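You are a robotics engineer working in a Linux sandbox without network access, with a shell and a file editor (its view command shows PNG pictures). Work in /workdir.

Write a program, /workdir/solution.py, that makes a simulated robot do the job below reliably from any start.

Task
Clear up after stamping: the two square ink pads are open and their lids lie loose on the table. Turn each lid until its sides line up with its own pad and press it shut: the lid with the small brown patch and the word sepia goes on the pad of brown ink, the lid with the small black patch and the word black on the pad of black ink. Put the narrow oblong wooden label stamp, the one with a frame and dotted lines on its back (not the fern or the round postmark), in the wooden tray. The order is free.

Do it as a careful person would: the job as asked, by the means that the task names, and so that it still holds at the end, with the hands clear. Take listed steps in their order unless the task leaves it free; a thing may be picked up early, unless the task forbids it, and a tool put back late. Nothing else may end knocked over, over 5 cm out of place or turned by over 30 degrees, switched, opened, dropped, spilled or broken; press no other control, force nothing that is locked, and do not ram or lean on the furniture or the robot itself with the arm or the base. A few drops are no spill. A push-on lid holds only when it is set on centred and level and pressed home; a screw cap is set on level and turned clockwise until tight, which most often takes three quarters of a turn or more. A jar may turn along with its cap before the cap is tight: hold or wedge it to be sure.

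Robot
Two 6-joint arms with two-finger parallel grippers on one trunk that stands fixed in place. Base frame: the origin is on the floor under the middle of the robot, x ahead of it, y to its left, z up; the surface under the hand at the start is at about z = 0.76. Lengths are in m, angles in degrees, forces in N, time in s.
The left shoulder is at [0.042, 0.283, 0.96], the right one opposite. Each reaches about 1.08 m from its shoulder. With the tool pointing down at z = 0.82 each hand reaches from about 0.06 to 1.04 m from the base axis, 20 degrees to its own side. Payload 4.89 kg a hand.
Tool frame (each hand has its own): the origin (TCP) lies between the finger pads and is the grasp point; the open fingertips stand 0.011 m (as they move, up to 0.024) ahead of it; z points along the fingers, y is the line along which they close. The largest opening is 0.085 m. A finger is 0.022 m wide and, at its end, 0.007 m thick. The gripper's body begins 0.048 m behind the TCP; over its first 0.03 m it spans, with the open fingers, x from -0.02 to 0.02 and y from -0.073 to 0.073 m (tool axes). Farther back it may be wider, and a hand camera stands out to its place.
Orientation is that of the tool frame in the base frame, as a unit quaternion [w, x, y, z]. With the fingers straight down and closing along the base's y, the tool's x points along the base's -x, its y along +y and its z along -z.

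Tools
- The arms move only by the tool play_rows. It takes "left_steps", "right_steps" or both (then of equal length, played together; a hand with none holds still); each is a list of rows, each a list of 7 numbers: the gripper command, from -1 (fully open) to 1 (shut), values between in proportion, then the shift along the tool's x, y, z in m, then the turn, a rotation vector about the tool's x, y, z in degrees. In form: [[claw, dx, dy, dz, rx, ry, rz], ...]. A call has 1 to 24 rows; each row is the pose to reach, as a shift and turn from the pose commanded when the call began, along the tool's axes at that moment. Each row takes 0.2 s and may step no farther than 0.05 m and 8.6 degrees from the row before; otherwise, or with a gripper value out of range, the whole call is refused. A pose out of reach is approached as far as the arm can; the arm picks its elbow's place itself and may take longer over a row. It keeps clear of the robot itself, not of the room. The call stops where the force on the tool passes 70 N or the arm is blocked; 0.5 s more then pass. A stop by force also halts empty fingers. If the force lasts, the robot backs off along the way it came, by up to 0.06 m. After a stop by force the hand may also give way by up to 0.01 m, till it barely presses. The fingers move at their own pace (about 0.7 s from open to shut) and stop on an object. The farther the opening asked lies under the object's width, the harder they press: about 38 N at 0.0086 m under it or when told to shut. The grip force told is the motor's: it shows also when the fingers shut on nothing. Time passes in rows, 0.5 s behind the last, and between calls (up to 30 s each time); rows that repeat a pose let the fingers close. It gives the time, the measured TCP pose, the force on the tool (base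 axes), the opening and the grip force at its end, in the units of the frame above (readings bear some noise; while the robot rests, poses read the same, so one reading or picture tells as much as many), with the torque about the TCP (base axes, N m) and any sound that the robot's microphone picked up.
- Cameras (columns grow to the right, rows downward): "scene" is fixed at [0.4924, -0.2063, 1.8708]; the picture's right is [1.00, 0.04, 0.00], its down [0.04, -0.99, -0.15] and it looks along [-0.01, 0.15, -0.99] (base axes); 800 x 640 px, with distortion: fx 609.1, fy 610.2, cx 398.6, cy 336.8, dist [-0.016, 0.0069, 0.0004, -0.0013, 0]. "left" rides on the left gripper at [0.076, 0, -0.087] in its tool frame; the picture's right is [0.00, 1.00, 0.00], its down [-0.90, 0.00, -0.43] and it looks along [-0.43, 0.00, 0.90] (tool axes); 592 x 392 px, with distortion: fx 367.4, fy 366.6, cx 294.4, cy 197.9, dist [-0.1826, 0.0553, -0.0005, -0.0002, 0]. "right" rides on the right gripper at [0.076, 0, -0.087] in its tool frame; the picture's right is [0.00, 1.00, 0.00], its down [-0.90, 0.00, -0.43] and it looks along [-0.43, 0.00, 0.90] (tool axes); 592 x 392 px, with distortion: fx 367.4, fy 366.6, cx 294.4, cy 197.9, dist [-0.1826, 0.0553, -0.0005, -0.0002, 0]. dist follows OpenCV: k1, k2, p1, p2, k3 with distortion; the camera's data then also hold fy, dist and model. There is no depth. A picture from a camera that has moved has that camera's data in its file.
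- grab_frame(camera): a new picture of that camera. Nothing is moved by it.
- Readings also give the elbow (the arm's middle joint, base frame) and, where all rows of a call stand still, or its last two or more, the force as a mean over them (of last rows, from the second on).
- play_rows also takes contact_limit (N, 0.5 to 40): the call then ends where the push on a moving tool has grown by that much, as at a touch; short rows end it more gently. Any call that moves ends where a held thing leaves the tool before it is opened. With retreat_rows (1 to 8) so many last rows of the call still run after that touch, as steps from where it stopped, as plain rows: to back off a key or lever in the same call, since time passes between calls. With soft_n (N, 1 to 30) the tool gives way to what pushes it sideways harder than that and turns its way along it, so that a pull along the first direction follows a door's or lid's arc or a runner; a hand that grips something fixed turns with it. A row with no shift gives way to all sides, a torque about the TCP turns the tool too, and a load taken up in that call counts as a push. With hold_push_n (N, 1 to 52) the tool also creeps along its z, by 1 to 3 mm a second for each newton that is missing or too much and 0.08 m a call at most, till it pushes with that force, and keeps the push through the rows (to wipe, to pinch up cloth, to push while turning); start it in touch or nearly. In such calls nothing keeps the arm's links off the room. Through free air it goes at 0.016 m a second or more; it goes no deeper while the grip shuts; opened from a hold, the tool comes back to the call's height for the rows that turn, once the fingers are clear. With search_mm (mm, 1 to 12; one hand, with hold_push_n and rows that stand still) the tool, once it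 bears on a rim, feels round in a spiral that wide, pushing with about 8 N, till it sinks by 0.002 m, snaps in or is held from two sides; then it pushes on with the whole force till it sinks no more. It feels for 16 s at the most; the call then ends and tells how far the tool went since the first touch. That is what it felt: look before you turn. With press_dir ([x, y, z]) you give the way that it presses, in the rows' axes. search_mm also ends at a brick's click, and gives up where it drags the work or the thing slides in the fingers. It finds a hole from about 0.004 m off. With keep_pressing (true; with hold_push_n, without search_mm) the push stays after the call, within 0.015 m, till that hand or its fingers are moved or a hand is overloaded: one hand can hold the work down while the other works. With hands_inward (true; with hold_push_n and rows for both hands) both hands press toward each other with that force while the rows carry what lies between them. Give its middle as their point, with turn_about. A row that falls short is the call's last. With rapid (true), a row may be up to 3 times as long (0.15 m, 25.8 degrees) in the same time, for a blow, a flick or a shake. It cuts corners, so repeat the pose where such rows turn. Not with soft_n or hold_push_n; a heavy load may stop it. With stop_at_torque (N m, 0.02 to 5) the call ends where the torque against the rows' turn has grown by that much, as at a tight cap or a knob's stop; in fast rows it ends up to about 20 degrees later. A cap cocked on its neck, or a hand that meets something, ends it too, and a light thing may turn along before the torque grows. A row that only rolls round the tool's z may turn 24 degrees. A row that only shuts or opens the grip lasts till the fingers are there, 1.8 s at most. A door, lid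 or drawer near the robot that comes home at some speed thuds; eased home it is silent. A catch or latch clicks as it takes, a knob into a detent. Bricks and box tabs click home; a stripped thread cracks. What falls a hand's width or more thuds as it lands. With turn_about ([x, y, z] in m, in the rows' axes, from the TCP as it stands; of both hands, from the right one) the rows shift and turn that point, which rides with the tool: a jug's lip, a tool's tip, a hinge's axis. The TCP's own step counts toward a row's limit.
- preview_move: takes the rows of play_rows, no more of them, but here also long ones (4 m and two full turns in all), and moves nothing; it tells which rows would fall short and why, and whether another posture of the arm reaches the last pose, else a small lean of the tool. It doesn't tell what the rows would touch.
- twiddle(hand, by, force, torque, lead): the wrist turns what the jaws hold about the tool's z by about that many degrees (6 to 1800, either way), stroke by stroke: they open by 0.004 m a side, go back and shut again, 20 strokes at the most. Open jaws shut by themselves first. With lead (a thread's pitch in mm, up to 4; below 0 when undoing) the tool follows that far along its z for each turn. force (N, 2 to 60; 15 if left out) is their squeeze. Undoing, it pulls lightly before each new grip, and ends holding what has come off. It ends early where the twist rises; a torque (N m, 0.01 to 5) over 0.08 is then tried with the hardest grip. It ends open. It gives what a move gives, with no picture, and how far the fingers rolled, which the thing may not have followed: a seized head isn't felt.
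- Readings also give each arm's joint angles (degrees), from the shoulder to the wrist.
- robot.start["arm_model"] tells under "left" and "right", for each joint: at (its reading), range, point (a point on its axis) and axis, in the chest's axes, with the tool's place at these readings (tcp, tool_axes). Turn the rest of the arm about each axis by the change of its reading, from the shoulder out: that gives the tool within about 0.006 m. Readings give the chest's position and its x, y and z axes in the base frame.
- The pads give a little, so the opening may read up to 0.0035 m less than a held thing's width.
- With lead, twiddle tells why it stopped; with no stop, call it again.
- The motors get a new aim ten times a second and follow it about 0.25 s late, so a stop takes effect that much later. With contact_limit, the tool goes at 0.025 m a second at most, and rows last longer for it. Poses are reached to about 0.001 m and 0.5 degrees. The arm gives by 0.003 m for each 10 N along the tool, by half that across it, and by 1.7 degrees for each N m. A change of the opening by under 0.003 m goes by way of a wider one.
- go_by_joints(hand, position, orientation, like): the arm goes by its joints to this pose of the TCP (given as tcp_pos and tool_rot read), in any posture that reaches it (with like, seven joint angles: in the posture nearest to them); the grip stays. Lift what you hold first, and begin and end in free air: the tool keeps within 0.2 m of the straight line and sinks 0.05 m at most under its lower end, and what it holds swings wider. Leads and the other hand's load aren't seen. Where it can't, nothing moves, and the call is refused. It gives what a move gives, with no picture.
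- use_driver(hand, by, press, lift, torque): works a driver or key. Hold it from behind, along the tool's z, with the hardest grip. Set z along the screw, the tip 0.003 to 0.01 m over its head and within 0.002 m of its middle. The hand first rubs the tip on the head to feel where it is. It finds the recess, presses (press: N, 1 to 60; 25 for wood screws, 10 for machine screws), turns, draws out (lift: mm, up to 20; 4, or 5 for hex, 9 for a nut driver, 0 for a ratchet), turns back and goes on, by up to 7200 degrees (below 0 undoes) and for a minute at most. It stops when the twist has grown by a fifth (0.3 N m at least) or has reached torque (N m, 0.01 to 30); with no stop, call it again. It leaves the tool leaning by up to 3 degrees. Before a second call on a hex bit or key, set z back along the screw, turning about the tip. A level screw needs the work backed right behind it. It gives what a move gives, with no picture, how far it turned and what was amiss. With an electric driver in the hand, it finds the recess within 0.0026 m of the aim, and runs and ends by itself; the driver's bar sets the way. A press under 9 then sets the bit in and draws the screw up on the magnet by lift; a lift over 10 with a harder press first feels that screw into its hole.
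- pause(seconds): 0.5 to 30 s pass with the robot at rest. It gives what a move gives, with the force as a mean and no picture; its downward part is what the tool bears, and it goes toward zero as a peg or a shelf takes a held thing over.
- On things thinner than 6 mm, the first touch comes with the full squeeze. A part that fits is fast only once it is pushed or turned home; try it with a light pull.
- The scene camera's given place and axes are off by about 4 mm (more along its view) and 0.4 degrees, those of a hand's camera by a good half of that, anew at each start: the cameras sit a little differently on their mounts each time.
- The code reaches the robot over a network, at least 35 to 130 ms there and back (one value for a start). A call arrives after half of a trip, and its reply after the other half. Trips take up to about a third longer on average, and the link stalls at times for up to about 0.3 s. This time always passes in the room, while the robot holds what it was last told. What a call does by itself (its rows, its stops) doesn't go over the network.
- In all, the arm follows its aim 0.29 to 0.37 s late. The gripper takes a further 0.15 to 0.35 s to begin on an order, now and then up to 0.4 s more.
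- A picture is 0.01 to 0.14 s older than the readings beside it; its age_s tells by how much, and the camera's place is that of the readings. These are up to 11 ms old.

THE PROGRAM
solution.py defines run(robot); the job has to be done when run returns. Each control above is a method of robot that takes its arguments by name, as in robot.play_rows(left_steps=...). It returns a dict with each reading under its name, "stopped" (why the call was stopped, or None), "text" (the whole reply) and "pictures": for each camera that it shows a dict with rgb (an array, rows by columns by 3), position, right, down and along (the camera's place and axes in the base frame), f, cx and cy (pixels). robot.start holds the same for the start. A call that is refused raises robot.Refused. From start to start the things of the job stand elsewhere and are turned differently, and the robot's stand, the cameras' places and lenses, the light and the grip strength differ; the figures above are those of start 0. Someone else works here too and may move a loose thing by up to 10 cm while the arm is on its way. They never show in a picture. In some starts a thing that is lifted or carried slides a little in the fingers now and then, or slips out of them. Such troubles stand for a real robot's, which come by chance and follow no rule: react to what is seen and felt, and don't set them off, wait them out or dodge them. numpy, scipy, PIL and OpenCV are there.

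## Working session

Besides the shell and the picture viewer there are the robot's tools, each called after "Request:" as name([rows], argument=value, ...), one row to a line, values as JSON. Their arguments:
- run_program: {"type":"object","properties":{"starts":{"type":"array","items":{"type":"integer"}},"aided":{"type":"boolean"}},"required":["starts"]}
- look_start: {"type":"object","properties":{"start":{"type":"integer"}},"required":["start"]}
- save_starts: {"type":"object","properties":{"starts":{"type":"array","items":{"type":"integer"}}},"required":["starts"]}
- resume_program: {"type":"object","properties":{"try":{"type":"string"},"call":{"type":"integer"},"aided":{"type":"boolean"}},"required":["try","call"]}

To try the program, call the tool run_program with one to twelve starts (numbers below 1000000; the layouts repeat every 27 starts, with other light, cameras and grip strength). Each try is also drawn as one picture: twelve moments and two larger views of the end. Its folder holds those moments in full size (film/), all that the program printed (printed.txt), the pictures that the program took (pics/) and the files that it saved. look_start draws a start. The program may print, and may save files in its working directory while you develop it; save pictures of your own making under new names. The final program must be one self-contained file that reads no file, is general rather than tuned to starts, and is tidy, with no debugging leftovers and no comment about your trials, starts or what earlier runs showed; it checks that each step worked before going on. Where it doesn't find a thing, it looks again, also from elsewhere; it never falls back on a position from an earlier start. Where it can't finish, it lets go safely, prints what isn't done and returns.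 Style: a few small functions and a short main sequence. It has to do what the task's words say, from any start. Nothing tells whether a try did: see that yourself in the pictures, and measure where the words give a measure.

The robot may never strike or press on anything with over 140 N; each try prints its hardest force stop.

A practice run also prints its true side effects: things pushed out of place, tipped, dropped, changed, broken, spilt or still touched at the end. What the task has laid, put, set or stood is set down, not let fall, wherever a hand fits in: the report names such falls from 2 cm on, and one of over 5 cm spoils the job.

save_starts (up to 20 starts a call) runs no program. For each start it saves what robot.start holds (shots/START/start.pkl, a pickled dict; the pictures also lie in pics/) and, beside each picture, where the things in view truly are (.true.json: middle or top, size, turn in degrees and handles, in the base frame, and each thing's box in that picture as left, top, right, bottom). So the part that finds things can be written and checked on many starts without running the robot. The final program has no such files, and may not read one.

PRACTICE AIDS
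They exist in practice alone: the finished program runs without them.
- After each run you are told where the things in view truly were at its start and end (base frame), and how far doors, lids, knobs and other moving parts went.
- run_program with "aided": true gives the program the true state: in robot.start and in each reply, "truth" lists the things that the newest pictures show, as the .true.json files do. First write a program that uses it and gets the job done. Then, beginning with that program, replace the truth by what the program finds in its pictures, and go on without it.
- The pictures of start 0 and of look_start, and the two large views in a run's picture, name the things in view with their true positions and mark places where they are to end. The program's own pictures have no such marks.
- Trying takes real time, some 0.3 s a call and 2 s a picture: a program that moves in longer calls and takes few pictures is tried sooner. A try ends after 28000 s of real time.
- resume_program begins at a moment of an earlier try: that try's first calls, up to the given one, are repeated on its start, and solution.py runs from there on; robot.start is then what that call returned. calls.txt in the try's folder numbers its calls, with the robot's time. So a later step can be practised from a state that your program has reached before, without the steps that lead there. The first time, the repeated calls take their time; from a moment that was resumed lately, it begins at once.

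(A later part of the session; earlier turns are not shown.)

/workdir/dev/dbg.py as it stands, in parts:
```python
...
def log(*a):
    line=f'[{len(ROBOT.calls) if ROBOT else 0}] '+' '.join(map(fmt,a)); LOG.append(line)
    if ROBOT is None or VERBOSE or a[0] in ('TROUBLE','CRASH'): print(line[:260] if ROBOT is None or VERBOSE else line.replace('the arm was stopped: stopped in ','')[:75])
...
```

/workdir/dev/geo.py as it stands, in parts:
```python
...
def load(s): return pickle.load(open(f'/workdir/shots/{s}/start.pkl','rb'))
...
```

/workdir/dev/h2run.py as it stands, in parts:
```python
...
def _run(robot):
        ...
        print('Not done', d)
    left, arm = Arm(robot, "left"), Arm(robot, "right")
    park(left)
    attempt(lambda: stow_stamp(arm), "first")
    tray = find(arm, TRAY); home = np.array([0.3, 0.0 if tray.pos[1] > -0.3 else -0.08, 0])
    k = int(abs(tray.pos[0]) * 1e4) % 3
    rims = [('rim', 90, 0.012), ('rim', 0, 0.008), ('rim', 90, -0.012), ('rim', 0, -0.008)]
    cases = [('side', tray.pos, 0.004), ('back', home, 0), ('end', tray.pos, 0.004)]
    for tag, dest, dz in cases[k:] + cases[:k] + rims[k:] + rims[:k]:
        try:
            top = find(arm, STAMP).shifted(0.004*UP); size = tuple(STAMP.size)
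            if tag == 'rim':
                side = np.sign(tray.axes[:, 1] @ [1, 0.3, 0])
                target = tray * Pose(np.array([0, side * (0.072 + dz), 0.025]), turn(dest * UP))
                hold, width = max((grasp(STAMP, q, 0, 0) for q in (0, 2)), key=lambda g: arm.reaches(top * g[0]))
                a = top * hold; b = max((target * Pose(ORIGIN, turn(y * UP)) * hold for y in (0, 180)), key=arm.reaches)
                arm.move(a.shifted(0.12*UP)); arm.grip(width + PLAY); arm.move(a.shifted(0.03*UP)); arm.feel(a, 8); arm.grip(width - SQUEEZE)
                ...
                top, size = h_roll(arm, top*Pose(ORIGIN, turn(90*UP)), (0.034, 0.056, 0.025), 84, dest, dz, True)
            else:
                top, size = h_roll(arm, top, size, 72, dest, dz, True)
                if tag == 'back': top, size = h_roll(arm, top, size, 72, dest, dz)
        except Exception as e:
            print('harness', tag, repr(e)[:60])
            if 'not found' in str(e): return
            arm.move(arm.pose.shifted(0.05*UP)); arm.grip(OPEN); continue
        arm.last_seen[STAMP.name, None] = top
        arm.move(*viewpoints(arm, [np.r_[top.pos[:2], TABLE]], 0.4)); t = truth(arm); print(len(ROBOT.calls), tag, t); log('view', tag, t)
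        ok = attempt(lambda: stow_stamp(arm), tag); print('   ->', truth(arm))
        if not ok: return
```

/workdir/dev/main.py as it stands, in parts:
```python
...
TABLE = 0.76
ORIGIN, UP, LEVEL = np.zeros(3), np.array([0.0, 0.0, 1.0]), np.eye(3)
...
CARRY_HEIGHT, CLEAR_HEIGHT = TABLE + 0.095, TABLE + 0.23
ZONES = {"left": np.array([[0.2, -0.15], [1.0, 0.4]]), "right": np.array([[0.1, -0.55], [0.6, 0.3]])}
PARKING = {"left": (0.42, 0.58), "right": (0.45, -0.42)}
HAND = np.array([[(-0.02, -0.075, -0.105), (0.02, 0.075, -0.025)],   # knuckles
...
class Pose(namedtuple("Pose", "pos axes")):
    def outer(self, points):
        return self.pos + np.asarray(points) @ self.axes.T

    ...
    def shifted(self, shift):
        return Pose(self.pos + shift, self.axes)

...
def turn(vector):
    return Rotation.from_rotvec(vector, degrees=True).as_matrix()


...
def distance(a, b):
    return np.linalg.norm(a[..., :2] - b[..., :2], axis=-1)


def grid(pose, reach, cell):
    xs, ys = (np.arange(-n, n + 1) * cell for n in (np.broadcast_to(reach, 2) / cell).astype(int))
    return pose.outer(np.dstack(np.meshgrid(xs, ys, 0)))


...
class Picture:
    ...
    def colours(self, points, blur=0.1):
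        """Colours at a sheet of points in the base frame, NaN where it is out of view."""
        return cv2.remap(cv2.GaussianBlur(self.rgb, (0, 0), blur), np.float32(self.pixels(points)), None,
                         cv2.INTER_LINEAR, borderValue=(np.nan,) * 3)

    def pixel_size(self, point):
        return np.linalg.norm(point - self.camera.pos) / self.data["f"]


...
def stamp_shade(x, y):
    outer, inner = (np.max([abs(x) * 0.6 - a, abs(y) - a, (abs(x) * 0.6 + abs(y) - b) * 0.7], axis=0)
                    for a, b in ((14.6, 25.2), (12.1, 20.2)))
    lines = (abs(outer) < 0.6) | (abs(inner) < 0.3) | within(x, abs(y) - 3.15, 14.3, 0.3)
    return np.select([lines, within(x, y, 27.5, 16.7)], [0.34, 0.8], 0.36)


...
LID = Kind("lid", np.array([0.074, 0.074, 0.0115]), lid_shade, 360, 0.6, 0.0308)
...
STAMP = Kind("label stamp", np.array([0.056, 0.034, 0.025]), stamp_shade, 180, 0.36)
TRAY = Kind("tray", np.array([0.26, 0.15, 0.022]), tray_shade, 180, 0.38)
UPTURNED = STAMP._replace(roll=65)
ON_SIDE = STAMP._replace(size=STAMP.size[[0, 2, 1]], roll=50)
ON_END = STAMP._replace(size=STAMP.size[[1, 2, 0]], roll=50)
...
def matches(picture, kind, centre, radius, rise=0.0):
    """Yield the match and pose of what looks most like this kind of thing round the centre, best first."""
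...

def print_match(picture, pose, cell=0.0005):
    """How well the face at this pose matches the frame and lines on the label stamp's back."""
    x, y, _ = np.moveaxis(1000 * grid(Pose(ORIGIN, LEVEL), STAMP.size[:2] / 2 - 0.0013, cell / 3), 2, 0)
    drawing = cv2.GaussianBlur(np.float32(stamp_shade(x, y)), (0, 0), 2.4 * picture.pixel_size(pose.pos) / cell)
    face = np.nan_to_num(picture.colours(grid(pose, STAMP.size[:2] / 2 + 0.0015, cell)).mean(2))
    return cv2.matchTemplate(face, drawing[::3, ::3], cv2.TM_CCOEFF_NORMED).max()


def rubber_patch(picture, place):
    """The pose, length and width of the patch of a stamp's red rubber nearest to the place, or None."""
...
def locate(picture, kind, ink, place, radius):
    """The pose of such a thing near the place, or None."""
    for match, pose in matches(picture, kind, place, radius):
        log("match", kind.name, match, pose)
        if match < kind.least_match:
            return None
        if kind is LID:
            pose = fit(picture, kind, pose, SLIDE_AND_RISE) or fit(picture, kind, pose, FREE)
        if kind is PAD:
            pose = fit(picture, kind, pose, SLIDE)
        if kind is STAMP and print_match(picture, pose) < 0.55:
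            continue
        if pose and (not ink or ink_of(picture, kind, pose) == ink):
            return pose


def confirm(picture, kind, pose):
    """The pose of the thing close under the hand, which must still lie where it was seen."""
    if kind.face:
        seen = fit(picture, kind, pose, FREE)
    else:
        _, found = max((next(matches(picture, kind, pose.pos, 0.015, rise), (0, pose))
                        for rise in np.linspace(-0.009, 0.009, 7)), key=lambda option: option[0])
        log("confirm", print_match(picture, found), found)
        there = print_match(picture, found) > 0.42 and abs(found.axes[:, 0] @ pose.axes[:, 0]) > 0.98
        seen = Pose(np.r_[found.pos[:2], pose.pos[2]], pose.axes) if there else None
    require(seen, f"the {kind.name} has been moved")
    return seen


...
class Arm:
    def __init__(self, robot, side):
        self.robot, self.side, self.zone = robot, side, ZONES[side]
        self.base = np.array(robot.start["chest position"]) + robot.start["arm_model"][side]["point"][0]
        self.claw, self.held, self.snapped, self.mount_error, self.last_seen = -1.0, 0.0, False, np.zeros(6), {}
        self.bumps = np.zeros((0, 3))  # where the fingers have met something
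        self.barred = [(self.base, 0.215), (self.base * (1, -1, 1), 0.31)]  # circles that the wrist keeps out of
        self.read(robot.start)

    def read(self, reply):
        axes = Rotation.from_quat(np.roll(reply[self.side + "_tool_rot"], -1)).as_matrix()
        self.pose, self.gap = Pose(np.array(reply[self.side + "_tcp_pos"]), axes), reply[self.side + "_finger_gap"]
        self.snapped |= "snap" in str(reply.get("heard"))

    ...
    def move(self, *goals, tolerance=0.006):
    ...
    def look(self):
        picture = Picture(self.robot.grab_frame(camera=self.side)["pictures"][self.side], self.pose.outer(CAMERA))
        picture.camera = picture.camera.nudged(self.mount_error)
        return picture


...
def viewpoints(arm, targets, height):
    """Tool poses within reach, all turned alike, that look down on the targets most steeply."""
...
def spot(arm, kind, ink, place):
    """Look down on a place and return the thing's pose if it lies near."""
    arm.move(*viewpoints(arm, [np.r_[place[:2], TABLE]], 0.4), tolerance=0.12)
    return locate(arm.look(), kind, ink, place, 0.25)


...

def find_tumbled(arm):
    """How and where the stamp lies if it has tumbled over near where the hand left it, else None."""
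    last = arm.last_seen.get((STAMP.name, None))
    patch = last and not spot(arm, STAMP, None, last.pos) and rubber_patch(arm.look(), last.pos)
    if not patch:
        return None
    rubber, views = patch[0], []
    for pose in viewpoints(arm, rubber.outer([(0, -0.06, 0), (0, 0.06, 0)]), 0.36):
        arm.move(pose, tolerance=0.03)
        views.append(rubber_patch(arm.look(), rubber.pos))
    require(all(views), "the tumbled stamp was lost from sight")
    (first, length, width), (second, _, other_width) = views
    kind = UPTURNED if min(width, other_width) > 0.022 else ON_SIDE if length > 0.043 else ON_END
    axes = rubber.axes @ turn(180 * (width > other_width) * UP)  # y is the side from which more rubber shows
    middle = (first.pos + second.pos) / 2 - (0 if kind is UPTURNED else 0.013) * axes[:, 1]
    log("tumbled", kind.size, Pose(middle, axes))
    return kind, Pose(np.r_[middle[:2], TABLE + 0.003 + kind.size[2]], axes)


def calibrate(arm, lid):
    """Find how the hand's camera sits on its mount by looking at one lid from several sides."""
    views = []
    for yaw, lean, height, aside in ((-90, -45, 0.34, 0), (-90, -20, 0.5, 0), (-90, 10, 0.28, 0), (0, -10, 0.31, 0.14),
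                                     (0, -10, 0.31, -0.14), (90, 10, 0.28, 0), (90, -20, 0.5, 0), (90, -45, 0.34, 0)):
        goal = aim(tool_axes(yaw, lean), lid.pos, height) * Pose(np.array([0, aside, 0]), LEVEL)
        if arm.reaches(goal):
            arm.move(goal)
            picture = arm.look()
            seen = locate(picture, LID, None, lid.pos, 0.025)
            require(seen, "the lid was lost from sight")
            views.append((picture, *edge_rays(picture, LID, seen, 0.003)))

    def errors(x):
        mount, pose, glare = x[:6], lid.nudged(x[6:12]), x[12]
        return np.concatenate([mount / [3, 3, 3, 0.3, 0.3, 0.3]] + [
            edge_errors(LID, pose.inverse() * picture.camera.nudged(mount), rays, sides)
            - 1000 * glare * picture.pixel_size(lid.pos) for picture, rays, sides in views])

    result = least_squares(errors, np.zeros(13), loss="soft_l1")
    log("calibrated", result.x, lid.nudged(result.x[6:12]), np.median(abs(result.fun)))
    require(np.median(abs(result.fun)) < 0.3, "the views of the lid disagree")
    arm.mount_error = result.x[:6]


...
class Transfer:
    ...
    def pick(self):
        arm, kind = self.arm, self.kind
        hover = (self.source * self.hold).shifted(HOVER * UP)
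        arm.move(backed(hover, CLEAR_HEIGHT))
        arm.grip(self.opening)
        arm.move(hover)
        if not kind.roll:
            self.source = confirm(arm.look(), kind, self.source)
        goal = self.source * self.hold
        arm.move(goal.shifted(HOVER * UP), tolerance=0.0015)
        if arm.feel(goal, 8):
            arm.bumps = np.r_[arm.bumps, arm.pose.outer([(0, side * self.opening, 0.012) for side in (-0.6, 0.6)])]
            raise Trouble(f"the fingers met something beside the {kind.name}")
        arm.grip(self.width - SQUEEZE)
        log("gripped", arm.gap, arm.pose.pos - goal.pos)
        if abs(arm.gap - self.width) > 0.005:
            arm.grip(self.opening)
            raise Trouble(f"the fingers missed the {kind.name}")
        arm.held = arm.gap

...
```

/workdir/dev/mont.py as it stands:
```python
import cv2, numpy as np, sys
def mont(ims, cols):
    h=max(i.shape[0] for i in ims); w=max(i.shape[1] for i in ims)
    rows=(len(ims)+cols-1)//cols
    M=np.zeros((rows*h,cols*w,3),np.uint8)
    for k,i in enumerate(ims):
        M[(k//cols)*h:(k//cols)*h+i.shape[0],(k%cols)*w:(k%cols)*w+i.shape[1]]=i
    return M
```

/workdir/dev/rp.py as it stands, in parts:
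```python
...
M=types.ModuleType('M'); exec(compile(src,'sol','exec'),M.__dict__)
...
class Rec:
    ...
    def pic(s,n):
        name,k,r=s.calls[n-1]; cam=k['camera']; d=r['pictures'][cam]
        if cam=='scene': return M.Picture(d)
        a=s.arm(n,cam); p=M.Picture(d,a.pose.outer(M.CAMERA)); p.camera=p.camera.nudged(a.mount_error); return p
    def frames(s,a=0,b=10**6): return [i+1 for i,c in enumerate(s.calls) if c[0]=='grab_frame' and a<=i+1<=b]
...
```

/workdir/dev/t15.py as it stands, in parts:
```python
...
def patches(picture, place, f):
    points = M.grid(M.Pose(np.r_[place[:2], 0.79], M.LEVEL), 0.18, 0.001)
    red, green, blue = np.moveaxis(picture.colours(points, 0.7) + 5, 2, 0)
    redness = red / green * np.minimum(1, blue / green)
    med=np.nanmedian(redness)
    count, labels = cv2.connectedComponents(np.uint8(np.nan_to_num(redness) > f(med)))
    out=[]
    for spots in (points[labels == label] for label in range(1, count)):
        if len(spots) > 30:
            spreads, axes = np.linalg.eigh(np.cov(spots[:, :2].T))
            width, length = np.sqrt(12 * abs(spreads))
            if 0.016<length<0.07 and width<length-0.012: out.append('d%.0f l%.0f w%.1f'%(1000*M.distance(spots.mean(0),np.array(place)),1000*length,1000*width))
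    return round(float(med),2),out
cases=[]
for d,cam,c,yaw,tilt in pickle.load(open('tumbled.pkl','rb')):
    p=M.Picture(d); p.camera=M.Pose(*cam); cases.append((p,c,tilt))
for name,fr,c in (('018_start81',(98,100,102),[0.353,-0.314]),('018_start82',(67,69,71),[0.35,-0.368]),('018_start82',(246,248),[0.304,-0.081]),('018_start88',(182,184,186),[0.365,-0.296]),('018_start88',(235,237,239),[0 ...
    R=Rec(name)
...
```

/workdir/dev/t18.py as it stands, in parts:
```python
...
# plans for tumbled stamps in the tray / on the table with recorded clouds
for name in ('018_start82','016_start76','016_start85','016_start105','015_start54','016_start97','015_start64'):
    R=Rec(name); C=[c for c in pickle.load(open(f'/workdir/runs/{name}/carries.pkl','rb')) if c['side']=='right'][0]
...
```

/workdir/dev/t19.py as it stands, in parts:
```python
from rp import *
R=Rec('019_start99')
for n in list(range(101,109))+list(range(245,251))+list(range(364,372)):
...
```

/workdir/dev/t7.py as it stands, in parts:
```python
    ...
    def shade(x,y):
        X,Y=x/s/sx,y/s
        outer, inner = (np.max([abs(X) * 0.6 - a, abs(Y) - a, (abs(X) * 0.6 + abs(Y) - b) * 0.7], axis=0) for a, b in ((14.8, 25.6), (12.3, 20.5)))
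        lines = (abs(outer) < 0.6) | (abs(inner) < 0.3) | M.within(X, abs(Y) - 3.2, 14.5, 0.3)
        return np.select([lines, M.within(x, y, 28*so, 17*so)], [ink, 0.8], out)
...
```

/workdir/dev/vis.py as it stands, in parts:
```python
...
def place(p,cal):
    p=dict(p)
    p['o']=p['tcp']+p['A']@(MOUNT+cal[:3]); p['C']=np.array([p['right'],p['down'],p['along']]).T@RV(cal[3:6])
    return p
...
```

View /workdir/dev/m0.png

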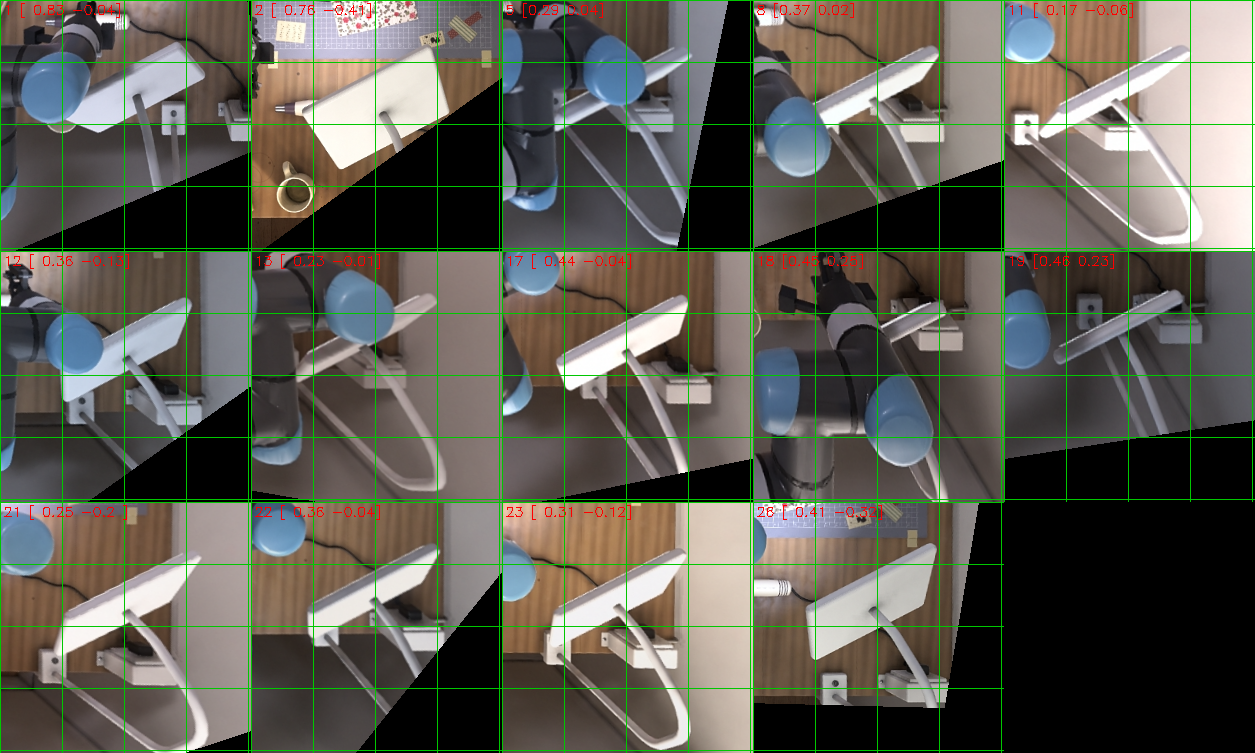

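```bash
cd /workdir/dev; cat > t22.py <<'E'
from rp import *
M.log=lambda *a:None
def patches(picture, place, mode):
    points = M.grid(M.Pose(np.r_[place[:2], 0.79], M.LEVEL), 0.18, 0.001)
    red, green, blue = np.moveaxis(picture.colours(points, 0.7) + 5, 2, 0)
    redness = red / green * np.minimum(1, blue / green) if mode==0 else np.minimum(red*blue/green**2, red/blue)
    count, labels = cv2.connectedComponents(np.uint8(redness > 1.18*np.nanmedian(redness)))
    out=[]
    for l in range(1,count):
        spots=points[labels==l]
        if len(spots) > 40:
            spreads, axes = np.linalg.eigh(np.cov(spots[:, :2].T))
            width, length = np.sqrt(12 * abs(spreads))
            if 0.02<length<0.064 and width<length-0.013: out.append('d%.0f l%.0f w%.1f'%(1000*M.distance(spots.mean(0),np.array(place)),1000*length,1000*width)+(' rgb %d %d %d'%tuple(np.median(c[labels==l]) for c in (red,green,blue)) if mode==0 else ''))
    return out
cases=[]
for d,cam,c,yaw,tilt in pickle.load(open('tumbled.pkl','rb'))[::3]:
    p=M.Picture(d); p.camera=M.Pose(*cam); cases.append((p,c,tilt))
for name,fr,c in (('018_start81',(98,100,102),[0.353,-0.314]),('018_start82',(67,69,71),[0.35,-0.368]),('018_start88',(182,184,186),[0.365,-0.296]),('018_start88',(235,237,239),[0.367,-0.295]),('019_start99',(79,81,83,310,312,314),[0.376,-0.38]),('019_start99',(365,367,385),[0.465,-0.363]),('019_start81',(118,120,122),[0.361,-0.326])):
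    R=Rec(name)
    for n in fr: cases.append((R.pic(n),np.array(c),(name[2:],n)))
for p,c,t in cases: print(t,patches(p,c,0),patches(p,c,1))
# leaning
LEAN=M.STAMP._replace(size=np.array([0.045,0.034,0.035]),shade=lambda x,y:M.stamp_shade(x/0.8,y))
def pm(picture,kind,pose,cell=0.0005):
    x, y, _ = np.moveaxis(1000 * M.grid(M.Pose(M.ORIGIN, M.LEVEL), kind.size[:2] / 2 - 0.0013, cell / 3), 2, 0)
    drawing = cv2.GaussianBlur(np.float32(kind.shade(x, y)), (0, 0), 2.4 * picture.pixel_size(pose.pos) / cell)
    face = np.nan_to_num(picture.colours(M.grid(pose, kind.size[:2] / 2 + 0.0015, cell)).mean(2))
    return cv2.matchTemplate(face, drawing[::3, ::3], cv2.TM_CCOEFF_NORMED).max()
ims=[]
for name,a,c in (('019_start88',289,[0.394,-0.208]),('019_start97',273,[0.349,-0.095]),('019_start99',360,[0.465,-0.363])):
    R=Rec(name)
    for n in R.frames(a,a+6):
        if R.calls[n-1][1]['camera']=='scene': continue
        p=R.pic(n); c=np.array(c)
        print(name,n,'off',round(M.distance(p.camera.pos,c),3),[[(round(float(m),2),round(float(pm(p,k,q)),2),round(1000*M.distance(q.pos,c))) for m,q in itertools.islice(M.matches(p,k,c,0.25),2)] for k in (M.STAMP,LEAN)])
        ims.append(np.uint8(np.nan_to_num(p.colours(M.grid(M.Pose(np.r_[c,0.795],M.LEVEL),0.06,0.0005))))[::-1,:,::-1])
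cv2.imwrite('m0.png',mont(ims,6))
E
python t22.py
```

```text
90 ['d14 l49 w4.5 rgb 120 77 74'] ['d14 l49 w4.6']
180 ['d2 l51 w29.1 rgb 172 82 79'] ['d2 l51 w29.1']
90 ['d12 l47 w4.6 rgb 87 60 59'] ['d12 l48 w4.6']
180 ['d3 l51 w29.1 rgb 113 53 51'] ['d3 l51 w29.1']
0 [] []
90 ['d14 l51 w13.2 rgb 78 38 34'] ['d14 l52 w13.1']
90 ['d202 l25 w7.1 rgb 75 60 69', 'd16 l50 w5.2 rgb 141 90 85'] ['d16 l50 w5.2']
('8_start81', 98) ['d10 l48 w3.5 rgb 183 127 116'] ['d10 l48 w3.5']
('8_start81', 100) ['d11 l45 w3.0 rgb 169 124 114'] ['d11 l45 w3.1']
('8_start81', 102) ['d11 l48 w8.6 rgb 167 94 84'] ['d11 l48 w8.6']
('8_start82', 67) ['d12 l47 w3.2 rgb 97 65 64'] ['d12 l48 w3.1']
('8_start82', 69) ['d13 l44 w3.3 rgb 102 71 69'] ['d13 l45 w3.1']
('8_start82', 71) ['d13 l48 w6.6 rgb 95 53 52'] ['d13 l47 w6.4']
('8_start88', 182) ['d13 l46 w3.3 rgb 105 77 74'] ['d13 l46 w3.3']
('8_start88', 184) ['d13 l48 w6.5 rgb 106 64 60'] ['d13 l48 w6.4']
('8_start88', 186) ['d13 l44 w3.1 rgb 108 80 77'] ['d13 l44 w3.1']
('8_start88', 235) ['d11 l27 w3.4 rgb 130 93 89'] ['d11 l27 w3.4']
('8_start88', 237) ['d14 l25 w3.2 rgb 136 99 94'] ['d14 l24 w3.3']
('8_start88', 239) ['d8 l29 w9.9 rgb 119 64 59'] ['d8 l29 w10.0']
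('9_start99', 79) ['d9 l47 w4.2 rgb 98 69 66', 'd162 l26 w9.9 rgb 71 57 68'] ['d9 l48 w4.0']
('9_start99', 81) ['d9 l49 w8.7 rgb 81 44 40', 'd162 l26 w10.9 rgb 66 54 64'] ['d9 l49 w8.5']
('9_start99', 83) ['d10 l46 w3.9 rgb 88 64 63', 'd158 l41 w9.2 rgb 66 54 64'] ['d10 l46 w3.8', 'd143 l26 w2.7']
('9_start99', 310) ['d161 l24 w8.9 rgb 61 50 57', 'd16 l28 w4.0 rgb 90 64 62'] ['d16 l28 w3.8']
('9_start99', 312) ['d13 l29 w13.2 rgb 84 41 37', 'd162 l26 w11.4 rgb 63 50 60'] ['d13 l29 w12.9']
('9_start99', 314) ['d20 l26 w3.6 rgb 98 72 71'] ['d20 l26 w3.4']
('9_start99', 365) ['d72 l32 w9.3 rgb 66 54 64'] []
('9_start99', 367) ['d73 l23 w8.6 rgb 56 46 53'] []
('9_start99', 385) ['d66 l45 w7.9 rgb 70 57 67'] ['d55 l44 w3.8']
('9_start81', 118) ['d13 l46 w3.0 rgb 170 124 113'] ['d13 l46 w3.1']
('9_start81', 120) ['d14 l43 w2.9 rgb 179 132 122'] ['d14 l43 w2.9']
('9_start81', 122) ['d14 l49 w7.1 rgb 186 110 98'] ['d13 l48 w7.1']
019_start88 289 off 0.007 [[(0.42, 0.33, 5), (0.35, 0.1, 238)], [(0.46, 0.81, 9), (0.34, 0.26, 231)]]
019_start88 291 off 0.077 [[(0.35, 0.32, 5), (0.34, 0.13, 213)], [(0.43, 0.31, 5), (0.36, 0.23, 131)]]
019_start88 293 off 0.006 [[(0.43, 0.33, 5), (0.37, 0.13, 239)], [(0.46, 0.81, 9), (0.35, 0.26, 232)]]
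019_start88 294 off 0.006 [[(0.43, 0.33, 5), (0.37, 0.14, 239)], [(0.46, 0.8, 9), (0.35, 0.27, 232)]]
019_start97 273 off 0.023 [[(0.37, 0.18, 125), (0.36, 0.21, 240)], [(0.43, 0.64, 1), (0.36, 0.33, 195)]]
019_start97 275 off 0.113 [[(0.37, 0.1, 111), (0.33, 0.18, 241)], [(0.44, 0.13, 3), (0.42, 0.16, 114)]]
019_start97 277 off 0.024 [[(0.39, 0.12, 124), (0.36, 0.32, 187)], [(0.39, 0.64, 1), (0.36, 0.25, 171)]]
019_start97 278 off 0.024 [[(0.38, 0.15, 124), (0.36, 0.33, 187)], [(0.37, 0.64, 1), (0.37, 0.34, 178)]]
019_start99 360 off 0.008 [[(0.43, 0.51, 4), (0.38, 0.1, 180)], [(0.62, 0.79, 9), (0.38, 0.44, 112)]]
019_start99 362 off 0.079 [[(0.4, 0.08, 181), (0.34, 0.31, 250)], [(0.43, 0.52, 5), (0.39, 0.17, 182)]]
019_start99 364 off 0.011 [[(0.38, 0.09, 182), (0.38, 0.51, 4)], [(0.56, 0.78, 7), (0.35, 0.29, 110)]]
019_start99 365 off 0.011 [[(0.39, 0.52, 4), (0.38, 0.08, 182)], [(0.58, 0.78, 8), (0.34, 0.3, 110)]]
```

View /workdir/dev/m0.png

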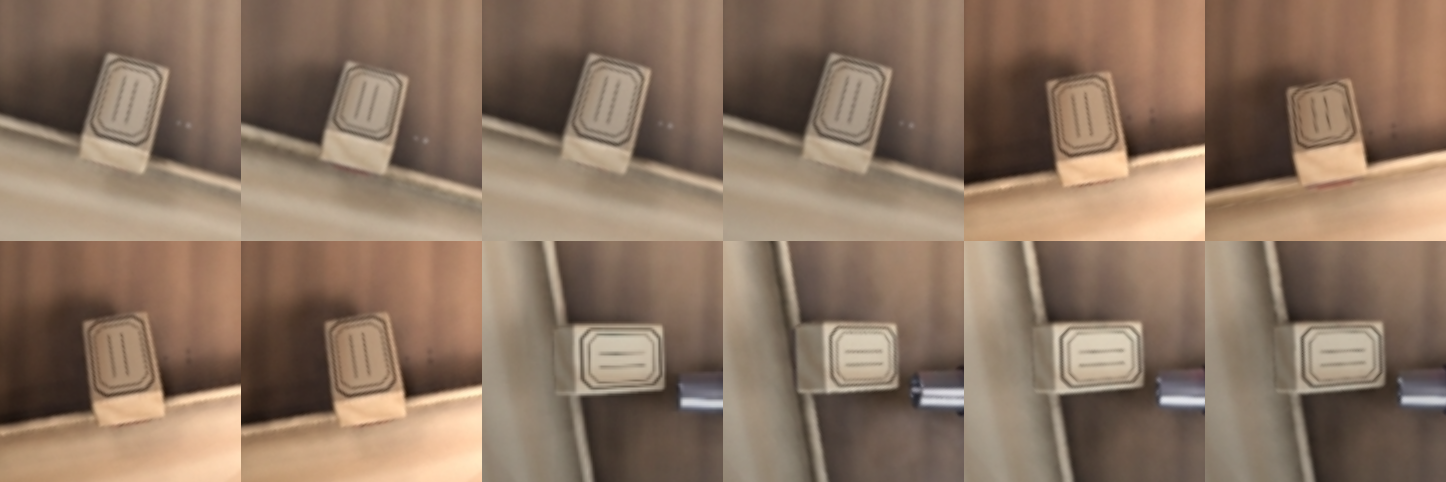

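```bash
cd /workdir/dev; python - <<'E'
s=open('main.py').read()
def rep(a,b):
    global s
    assert s.count(a)==1,(s.count(a),a); s=s.replace(a,b)
rep('''UPTURNED = STAMP._replace(roll=65)
''','''LEANING = STAMP._replace(size=np.array([0.045, 0.034, 0.035]), shade=lambda x, y: stamp_shade(x / 0.8, y))
UPTURNED = STAMP._replace(roll=65)
''')
rep('''def print_match(picture, pose, cell=0.0005):''','''def print_match(picture, kind, pose, cell=0.0005):''')
rep("grid(Pose(ORIGIN, LEVEL), STAMP.size[:2] / 2 - 0.0013","grid(Pose(ORIGIN, LEVEL), kind.size[:2] / 2 - 0.0013")
rep("np.float32(stamp_shade(x, y))","np.float32(kind.shade(x, y))")
rep("grid(pose, STAMP.size[:2] / 2 + 0.0015, cell)","grid(pose, kind.size[:2] / 2 + 0.0015, cell)")
rep("if kind is STAMP and print_match(picture, pose) < 0.55:","if kind.name == STAMP.name and print_match(picture, kind, pose) < 0.55:")
rep('log("confirm", print_match(picture, found), found)','log("confirm", print_match(picture, kind, found), found)')
rep("there = print_match(picture, found)","there = print_match(picture, kind, found)")
rep("redness = red / green * np.minimum(1, blue / green)","redness = red / green * np.minimum(blue / green, green / blue)")
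rep("        if not kind.roll:\n            self.source = confirm","        if kind is LID or kind is STAMP:\n            self.source = confirm")
a=s.index("def find_tumbled(arm):"); b=s.index("def calibrate(arm, lid):")
s=s[:a]+'''def inspect_rubber(arm, rubber):
    """How and where a tumbled stamp lies, told by its rubber as seen from two sides, or None if this is no rubber."""
    views = []
    for pose in viewpoints(arm, rubber.outer([(0, -0.06, 0), (0, 0.06, 0)]), 0.36):
        arm.move(pose, tolerance=0.03)
        views.append(rubber_patch(arm.look(), rubber.pos) or (rubber, 0, 0))
    poses, lengths, widths = zip(*views)
    if max(widths) < 0.005 or distance(poses[0].pos, poses[1].pos) > 0.02:
        return None
    kind = UPTURNED if min(widths) > 0.022 else ON_SIDE if max(lengths) > 0.039 else ON_END
    axes = rubber.axes @ turn(180 * (widths[0] > widths[1]) * UP)  # y is the side from which more rubber shows
    middle = (poses[0].pos + poses[1].pos) / 2 - (0 if kind is UPTURNED else 0.013) * axes[:, 1]
    log("tumbled", kind.size, Pose(middle, axes))
    return kind, Pose(np.r_[middle[:2], TABLE + 0.003 + kind.size[2]], axes)


def find_tumbled(arm):
    """How and where the stamp lies if it leans or has tumbled over near where the hand left it, else None."""
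    last = arm.last_seen.get((STAMP.name, None))
    if not last or spot(arm, STAMP, None, last.pos):
        return None
    picture = arm.look()
    _, guess = next(matches(picture, LEANING, last.pos, 0.12), (0, last))
    leaning, patch = spot(arm, LEANING, None, guess.pos), rubber_patch(picture, last.pos)
    return (LEANING, leaning) if leaning else patch and inspect_rubber(arm, patch[0])


'''+s[b:]
rep('"right": np.array([[0.1, -0.55], [0.6, 0.3]])}','"right": np.array([[0.1, -0.55], [0.5, 0.3]])}')
rep('''PARKING = {''','''LAMP_CORNER = np.array([0.78, -0.38]), 0.25  # centre and radius of the part of the desk that the lamp hangs over
PARKING = {''')
rep("self.barred = [(self.base, 0.215), (self.base * (1, -1, 1), 0.31)]  # circles that the wrist keeps out of","self.barred = [(self.base, 0.215), (self.base * (1, -1, 1), 0.31), LAMP_CORNER]  # circles for the wrist to avoid")
open('main.py','w').write(s)
s=open('h2run.py').read()
rep("for tag, dest, dz in cases[k:] + cases[:k] + rims[k:] + rims[:k]:","for tag, dest, dz in rims[k:] + rims[:k] + cases[k:] + cases[:k]:")
rep("arm.last_seen[STAMP.name, None] = top\n","arm.last_seen[STAMP.name, None] = top.shifted(np.array([-0.03, 0.04 * (k - 1), 0]))\n")
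open('h2run.py','w').write(s)
E
awk 'length>120' main.py; cat main.py dbg.py h1.py h2run.py > ../solution.py; python -c "import ast;ast.parse(open('../solution.py').read())"
```

```text
        self.barred = [(self.base, 0.215), (self.base * (1, -1, 1), 0.31), LAMP_CORNER]  # circles for the wrist to avoid
```

Request:
run_program(starts=[81,88,97,99,103], aided=true)

```text
start 81: the program ran to its end; ended at 515 s after 250 calls; force stops 0; side effects: none; picture: runs/020_start81/film.png
truly, at the start (base frame, m): label rubber stamp middle [0.332, -0.13, 0.772], turned 1.0 degrees; paper tray top [0.355, -0.319, 0.764], turned -142.0 degrees; ink pad middle [0.919, 0.118, 0.769], turned -92.0 degrees; ink pad middle [0.875, 0.013, 0.769], turned 98.0 degrees; dotted paper strip middle [0.669, 0.241, 0.763]; catalogue page middle [0.741, 0.249, 0.763]; ink pad lid middle [0.56, 0.1, 0.768], turned -55.0 degrees; glue stopper pin middle [0.787, 0.083, 0.771], turned -102.0 degrees; scoring stylus middle [0.676, 0.031, 0.767], turned -167.0 degrees; music paper slip middle [0.585, -0.19, 0.763]; heat tool power key middle [0.648, -0.38, 0.805], slid to -0.0 (shut 0.0, open 0.002); felt pen middle [0.602, -0.106, 0.77], turned 87.0 degrees; heat tool middle [0.656, -0.38, 0.782], turned 180.0 degrees; pen cap middle [0.666, -0.11, 0.768], turned 87.0 degrees; mechanical pencil middle [0.648, -0.095, 0.768], turned -5.0 degrees; kraft trade card middle [0.904, 0.217, 0.763]
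truly, at the end (base frame, m): label rubber stamp middle [0.401, -0.286, 0.788], turned 34.0 degrees; paper tray top [0.355, -0.319, 0.764], turned -142.0 degrees; ink pad middle [0.919, 0.118, 0.769], turned -92.0 degrees; ink pad middle [0.875, 0.013, 0.769], turned 98.0 degrees; mug middle [0.6, -0.56, 0.807], turned 110.0 degrees; wooden tray middle [0.355, -0.319, 0.771], turned -142.0 degrees; heat tool power key middle [0.648, -0.38, 0.805], slid to -0.0 (shut 0.0, open 0.002); heat tool middle [0.656, -0.38, 0.782], turned 180.0 degrees; floral pocket blank middle [0.6, 0.585, 0.762]; lever tag punch middle [0.595, 0.73, 0.788], turned -90.0 degrees; music paper slip middle [0.585, -0.19, 0.763]
truly, parts that move: heat tool power key slides from 0 (shut) to 2 (open) mm: -0 at the start, -0 to -0 on the way, -0 at the end
59 rim 0 0.008 [([0.457, -0.249, 0.772], 129.0, 180)]
[98] TROUBLE the stamp still lies on its side
   -> [([0.363, -0.329, 0.776], -144.0, 0)]
153 rim 90 -0.012 [([0.401, -0.286, 0.788], 34.0, 34)]
[185] TROUBLE the label stamp was not found
[217] TROUBLE the label stamp was not found
[249] TROUBLE the label stamp was not found
Not done rim 90 -0.012
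   -> [([0.401, -0.286, 0.788], 34.0, 34)]

start 88: the program ran to its end; ended at 775 s after 435 calls; force stops 0; side effects: none; picture: runs/020_start88/film.png
truly, at the start (base frame, m): label rubber stamp middle [0.341, 0.068, 0.772], turned 7.0 degrees; paper tray top [0.366, -0.296, 0.764], turned -105.0 degrees; ink pad middle [0.912, 0.188, 0.769], turned -173.0 degrees; ink pad middle [0.898, 0.088, 0.769], turned -85.0 degrees; ink pad lid middle [0.56, 0.2, 0.768], turned -55.0 degrees; music paper slip middle [0.585, -0.09, 0.763]; heat tool power key middle [0.648, -0.28, 0.805], slid to -0.0 (shut 0.0, open 0.002); dotted paper strip middle [0.669, 0.341, 0.763]; felt pen middle [0.602, -0.006, 0.77], turned 87.0 degrees; heat tool middle [0.656, -0.28, 0.782], turned 180.0 degrees; scoring stylus middle [0.676, 0.131, 0.767], turned -167.0 degrees; mechanical pencil middle [0.649, 0.005, 0.768], turned -5.0 degrees; pen cap middle [0.666, -0.01, 0.768], turned 87.0 degrees; catalogue page middle [0.741, 0.349, 0.763]; ink pad lid middle [0.4, 0.17, 0.766], turned -125.0 degrees; bone folder middle [0.614, 0.065, 0.765], turned -155.0 degrees
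truly, at the end (base frame, m): label rubber stamp middle [0.367, -0.282, 0.776], turned 165.0 degrees; paper tray top [0.367, -0.297, 0.764], turned -105.0 degrees; ink pad middle [0.912, 0.188, 0.769], turned -173.0 degrees; ink pad middle [0.898, 0.088, 0.769], turned -85.0 degrees; wooden tray middle [0.367, -0.297, 0.771], turned -105.0 degrees; heat tool middle [0.656, -0.28, 0.782], turned 180.0 degrees; music paper slip middle [0.585, -0.09, 0.763]; mug middle [0.6, -0.46, 0.807], turned 110.0 degrees; floral pocket blank middle [0.6, 0.685, 0.762]; felt pen middle [0.602, -0.006, 0.77], turned 87.0 degrees
truly, parts that move: heat tool power key slides from 0 (shut) to 2 (open) mm: -0 at the start, -0 to -0 on the way, -0 at the end
65 rim 0 0.008 [([0.316, -0.248, 0.776], 162.0, 0)]
   -> [([0.367, -0.297, 0.776], -105.0, 0)]
118 rim 90 -0.012 [([0.386, -0.244, 0.788], 74.0, 32)]
   -> [([0.361, -0.291, 0.776], 165.0, 0)]
169 rim 0 -0.008 [([0.378, -0.258, 0.781], 166.0, 90)]
   -> [([0.375, -0.285, 0.776], 165.0, 0)]
224 rim 90 0.012 [([0.395, -0.209, 0.785], -106.0, 37)]
   -> [([0.391, -0.299, 0.776], -16.0, 0)]
gap 0.0558
gap 0.0559
291 back [([0.3, 0.001, 0.772], -15.0, 180)]
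[336] TROUBLE the stamp still lies on its side
   -> [([0.368, -0.287, 0.776], 165.0, 0)]
harness end TypeError('cannot unpack non-iterable NoneType object')
gap 0.0557
396 side [([0.374, -0.302, 0.781], -150.0, 90)]
   -> [([0.367, -0.282, 0.776], 165.0, 0)]

start 97: the program ran to its end; ended at 448 s after 196 calls; force stops 0; side effects: none; picture: runs/020_start97/film.png
truly, at the start (base frame, m): label rubber stamp middle [0.332, -0.008, 0.772], turned -127.0 degrees; paper tray top [0.363, -0.186, 0.764], turned 99.0 degrees; ink pad middle [0.919, 0.218, 0.769], turned -92.0 degrees; ink pad middle [0.907, 0.104, 0.769], turned 58.0 degrees; heat tool power key middle [0.648, -0.28, 0.805], slid to -0.0 (shut 0.0, open 0.002); dotted paper strip middle [0.669, 0.341, 0.763]; heat tool middle [0.656, -0.28, 0.782], turned 180.0 degrees; catalogue page middle [0.741, 0.349, 0.763]; music paper slip middle [0.585, -0.09, 0.763]; ink pad lid middle [0.56, 0.2, 0.768], turned -55.0 degrees; pen cap middle [0.666, -0.01, 0.768], turned 87.0 degrees; felt pen middle [0.602, -0.006, 0.77], turned 87.0 degrees; mechanical pencil middle [0.649, 0.005, 0.768], turned -5.0 degrees; rose patterned paper middle [0.791, -0.032, 0.763]; scoring stylus middle [0.676, 0.131, 0.767], turned -167.0 degrees; clear ballpoint pen middle [0.773, 0.002, 0.766], turned 15.0 degrees
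truly, at the end (base frame, m): label rubber stamp middle [0.352, -0.114, 0.794], turned 9.0 degrees; paper tray top [0.363, -0.186, 0.764], turned 99.0 degrees; ink pad middle [0.919, 0.218, 0.769], turned -92.0 degrees; ink pad middle [0.907, 0.104, 0.769], turned 58.0 degrees; mug middle [0.6, -0.46, 0.807], turned 110.0 degrees; heat tool power key middle [0.648, -0.28, 0.805], slid to -0.0 (shut 0.0, open 0.002); punch lever middle [0.569, 0.83, 0.834], turned to -0.0 degrees (shut 0.0, open 17.0); floral pocket blank middle [0.6, 0.685, 0.762]; wooden tray middle [0.363, -0.186, 0.771], turned 99.0 degrees; heat tool middle [0.656, -0.28, 0.782], turned 180.0 degrees
truly, parts that move: heat tool power key slides from 0 (shut) to 2 (open) mm: -0 at the start, -0 to -0 on the way, -0 at the end; punch lever turns from 0 (shut) to 17 (open) degrees: -0 at the start, -0 to -0 on the way, -0 at the end
[35] TROUBLE it slipped out of the fingers
97 rim 0 0.008 [([0.352, -0.114, 0.794], 9.0, 0)]
[131] TROUBLE the label stamp was not found
[163] TROUBLE the label stamp was not found
[195] TROUBLE the label stamp was not found
Not done rim 0 0.008
   -> [([0.352, -0.114, 0.794], 9.0, 0)]

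start 99: the program ran to its end; ended at 387 s after 168 calls; force stops 0; side effects: none; picture: runs/020_start99/film.png
truly, at the start (base frame, m): label rubber stamp middle [0.217, 0.121, 0.772], turned 95.0 degrees; paper tray top [0.373, -0.375, 0.764], turned 10.0 degrees; ink pad middle [0.829, 0.104, 0.769], turned 62.0 degrees; ink pad middle [0.884, -0.004, 0.769], turned 178.0 degrees; dotted paper strip middle [0.619, 0.241, 0.763]; catalogue page middle [0.691, 0.249, 0.763]; ink pad lid middle [0.51, 0.1, 0.768], turned -55.0 degrees; felt pen middle [0.552, -0.106, 0.77], turned 87.0 degrees; music paper slip middle [0.535, -0.19, 0.763]; mechanical pencil middle [0.598, -0.095, 0.768], turned -5.0 degrees; pen cap middle [0.616, -0.11, 0.768], turned 87.0 degrees; bone folder middle [0.564, -0.035, 0.765], turned -155.0 degrees; glue stopper pin middle [0.737, 0.083, 0.771], turned -102.0 degrees; scoring stylus middle [0.626, 0.031, 0.767], turned -167.0 degrees; kraft trade card middle [0.854, 0.217, 0.763]; heat tool power key middle [0.598, -0.38, 0.805], slid to -0.0 (shut 0.0, open 0.002)
truly, at the end (base frame, m): label rubber stamp middle [0.425, -0.367, 0.787], turned 2.0 degrees; paper tray top [0.373, -0.375, 0.764], turned 10.0 degrees; ink pad middle [0.829, 0.104, 0.769], turned 62.0 degrees; ink pad middle [0.884, -0.004, 0.769], turned 178.0 degrees; mug middle [0.55, -0.56, 0.807], turned 110.0 degrees; wooden tray middle [0.373, -0.375, 0.771], turned 10.0 degrees; heat tool power key middle [0.598, -0.38, 0.805], slid to -0.0 (shut 0.0, open 0.002); punch lever middle [0.519, 0.73, 0.834], turned to -0.0 degrees (shut 0.0, open 17.0); heat tool middle [0.606, -0.38, 0.782], turned 180.0 degrees; floral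 pocket blank middle [0.55, 0.585, 0.762]; lever tag punch middle [0.545, 0.73, 0.788], turned -90.0 degrees; music paper slip middle [0.535, -0.19, 0.763]; kraft tag middle [0.69, 0.575, 0.763]
truly, parts that move: heat tool power key slides from 0 (shut) to 2 (open) mm: -0 at the start, -0 to -0 on the way, -0 at the end; punch lever turns from 0 (shut) to 17 (open) degrees: -0 at the start, -0 to -0 on the way, -0 at the end
71 rim 90 -0.012 [([0.425, -0.367, 0.787], 2.0, 30)]
[103] TROUBLE the label stamp was not found
[135] TROUBLE the label stamp was not found
[167] TROUBLE the label stamp was not found
Not done rim 90 -0.012
   -> [([0.425, -0.367, 0.787], 2.0, 30)]

start 103: the program ran to its end; ended at 1014 s after 518 calls; force stops 0; side effects: none; picture: runs/020_start103/film.png
truly, at the start (base frame, m): label rubber stamp middle [0.4, -0.078, 0.772], turned -82.0 degrees; paper tray top [0.343, -0.449, 0.764], turned -92.0 degrees; ink pad middle [0.84, 0.166, 0.769], turned -121.0 degrees; ink pad middle [0.834, 0.034, 0.769], turned -179.0 degrees; heat tool power key middle [0.598, -0.33, 0.805], slid to -0.0 (shut 0.0, open 0.002); dotted paper strip middle [0.619, 0.291, 0.763]; catalogue page middle [0.691, 0.299, 0.763]; glue stopper pin middle [0.737, 0.133, 0.771], turned -102.0 degrees; scoring stylus middle [0.626, 0.081, 0.767], turned -167.0 degrees; ink pad lid middle [0.51, 0.15, 0.768], turned -55.0 degrees; heat tool middle [0.606, -0.33, 0.782], turned 180.0 degrees; music paper slip middle [0.535, -0.14, 0.763]; glue bottle middle [0.75, 0.007, 0.845], turned -90.0 degrees; bone folder middle [0.564, 0.015, 0.765], turned -155.0 degrees; kraft trade card middle [0.854, 0.267, 0.763]; felt pen middle [0.552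, -0.056, 0.77], turned 87.0 degrees
truly, at the end (base frame, m): label rubber stamp middle [0.344, -0.46, 0.776], turned -3.0 degrees; paper tray top [0.342, -0.439, 0.764], turned -93.0 degrees; ink pad middle [0.84, 0.166, 0.769], turned -121.0 degrees; ink pad middle [0.834, 0.034, 0.769], turned -179.0 degrees; wooden tray middle [0.342, -0.439, 0.771], turned -93.0 degrees; mug middle [0.55, -0.51, 0.807], turned 110.0 degrees; punch lever middle [0.519, 0.78, 0.834], turned to -0.0 degrees (shut 0.0, open 17.0); floral pocket blank middle [0.55, 0.635, 0.762]; heat tool power key middle [0.598, -0.33, 0.805], slid to -0.0 (shut 0.0, open 0.002); heat tool middle [0.606, -0.33, 0.782], turned 180.0 degrees; lever tag punch middle [0.545, 0.78, 0.788], turned -90.0 degrees; kraft tag middle [0.69, 0.625, 0.763]
truly, parts that move: heat tool power key slides from 0 (shut) to 2 (open) mm: -0 at the start, -0 to -0 on the way, -0 at the end; punch lever turns from 0 (shut) to 17 (open) degrees: -0 at the start, -0 to -0 on the way, -0 at the end
66 rim 0 0.008 [([0.249, -0.42, 0.776], 177.0, 0)]
   -> [([0.34, -0.451, 0.776], 177.0, 0)]
141 rim 90 -0.012 [([0.354, -0.397, 0.787], -92.0, 29)]
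   -> [([0.355, -0.453, 0.776], 177.0, 0)]
193 rim 0 -0.008 [([0.344, -0.408, 0.781], 179.0, 90)]
   -> [([0.341, -0.466, 0.776], -3.0, 0)]
248 rim 90 0.012 [([0.351, -0.36, 0.786], 89.0, 40)]
   -> [([0.412, -0.454, 0.776], 177.0, 0)]
gap 0.0557
gap 0.0561
315 back [([0.3, -0.082, 0.772], -138.0, 180)]
[361] TROUBLE the stamp still lies on its side
   -> [([0.345, -0.467, 0.776], 177.0, 0)]
gap 0.0339
419 end [([0.349, -0.455, 0.792], -93.0, 90)]
   -> [([0.345, -0.472, 0.776], 87.0, 0)]
gap 0.0564
477 side [([0.349, -0.45, 0.781], 178.0, 90)]
   -> [([0.344, -0.46, 0.776], -3.0, 0)]
```

```bash
cd /workdir/dev; cat > t23.py <<'E'
from rp import *
M.log=lambda *a:None
ims=[]
for name,a,c in (('020_start81',153,[0.401,-0.286]),('020_start97',97,[0.352,-0.114]),('020_start99',71,[0.425,-0.367]),('020_start88',118,[0.386,-0.244]),('020_start103',141,[0.354,-0.397])):
    R=Rec(name)
    for n in R.frames(a+1,a+8):
        if R.calls[n-1][1]['camera']=='scene': continue
        p=R.pic(n); c=np.array(c)
        if M.distance(p.camera.pos,c)>0.1: print(name,n,'far',round(M.distance(p.camera.pos,c),3)); continue
        print(name,n,'off',round(M.distance(p.camera.pos,c),3),[[(i,round(float(m),2),round(float(M.print_match(p,k,q)),2),round(1000*M.distance(q.pos,c))) for i,(m,q) in enumerate(itertools.islice(M.matches(p,k,c,0.12),8)) if i==0 or M.distance(q.pos,c)<0.02] for k in (M.STAMP,M.LEANING)])
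        ims.append(np.uint8(np.nan_to_num(p.colours(M.grid(M.Pose(np.r_[c,0.795],M.LEVEL),0.06,0.0006))))[::-1,:,::-1])
cv2.imwrite('m0.png',mont(ims,7))
E
python t23.py
```

```text
020_start81 155 off 0.044 [[(0, 0.35, 0.39, 0)], [(0, 0.36, 0.65, 10)]]
020_start81 157 off 0.023 [[(0, 0.33, 0.25, 115), (1, 0.32, 0.42, 2)], [(0, 0.33, 0.32, 4)]]
020_start81 158 off 0.023 [[(0, 0.33, 0.25, 115), (2, 0.31, 0.35, 2)], [(0, 0.33, 0.32, 4)]]
020_start81 160 off 0.016 [[(0, 0.34, 0.2, 114), (1, 0.33, 0.44, 2)], [(0, 0.35, 0.3, 3)]]
020_start97 99 off 0.075 [[(0, 0.38, 0.1, 92), (5, 0.34, 0.6, 8)], [(0, 0.44, 0.22, 117), (1, 0.37, 0.58, 10)]]
020_start97 101 off 0.045 [[(0, 0.36, 0.22, 107), (1, 0.34, 0.27, 16)], [(0, 0.35, 0.6, 8)]]
020_start97 102 off 0.045 [[(0, 0.36, 0.21, 107), (1, 0.34, 0.27, 16)], [(0, 0.35, 0.6, 8)]]
020_start97 104 far 0.131
020_start99 73 off 0.038 [[(0, 0.35, 0.08, 99), (1, 0.34, 0.26, 3)], [(0, 0.35, 0.21, 108), (2, 0.32, 0.6, 7)]]
020_start99 75 off 0.053 [[(0, 0.32, 0.29, 117), (1, 0.31, 0.22, 2)], [(0, 0.34, 0.13, 113), (2, 0.3, 0.23, 6)]]
020_start99 76 off 0.053 [[(0, 0.32, 0.31, 118), (1, 0.31, 0.22, 2)], [(0, 0.33, 0.13, 113), (3, 0.3, 0.22, 6)]]
020_start99 78 far 0.158
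020_start88 120 off 0.043 [[(0, 0.41, 0.66, 3)], [(0, 0.44, 0.63, 6)]]
020_start88 122 off 0.027 [[(0, 0.37, 0.15, 116), (1, 0.37, 0.59, 4)], [(0, 0.39, 0.72, 2)]]
020_start88 123 off 0.027 [[(0, 0.37, 0.59, 4)], [(0, 0.39, 0.72, 2)]]
020_start88 125 off 0.014 [[(0, 0.38, 0.08, 115), (1, 0.37, 0.59, 3)], [(0, 0.4, 0.73, 2)]]
020_start103 143 off 0.044 [[(0, 0.47, 0.6, 7)], [(0, 0.49, 0.59, 10)]]
020_start103 145 off 0.03 [[(0, 0.49, 0.55, 4)], [(0, 0.49, 0.65, 7)]]
020_start103 146 off 0.03 [[(0, 0.49, 0.56, 4)], [(0, 0.49, 0.65, 7)]]
020_start103 148 off 0.008 [[(0, 0.48, 0.59, 11)], [(0, 0.49, 0.65, 7)]]
```

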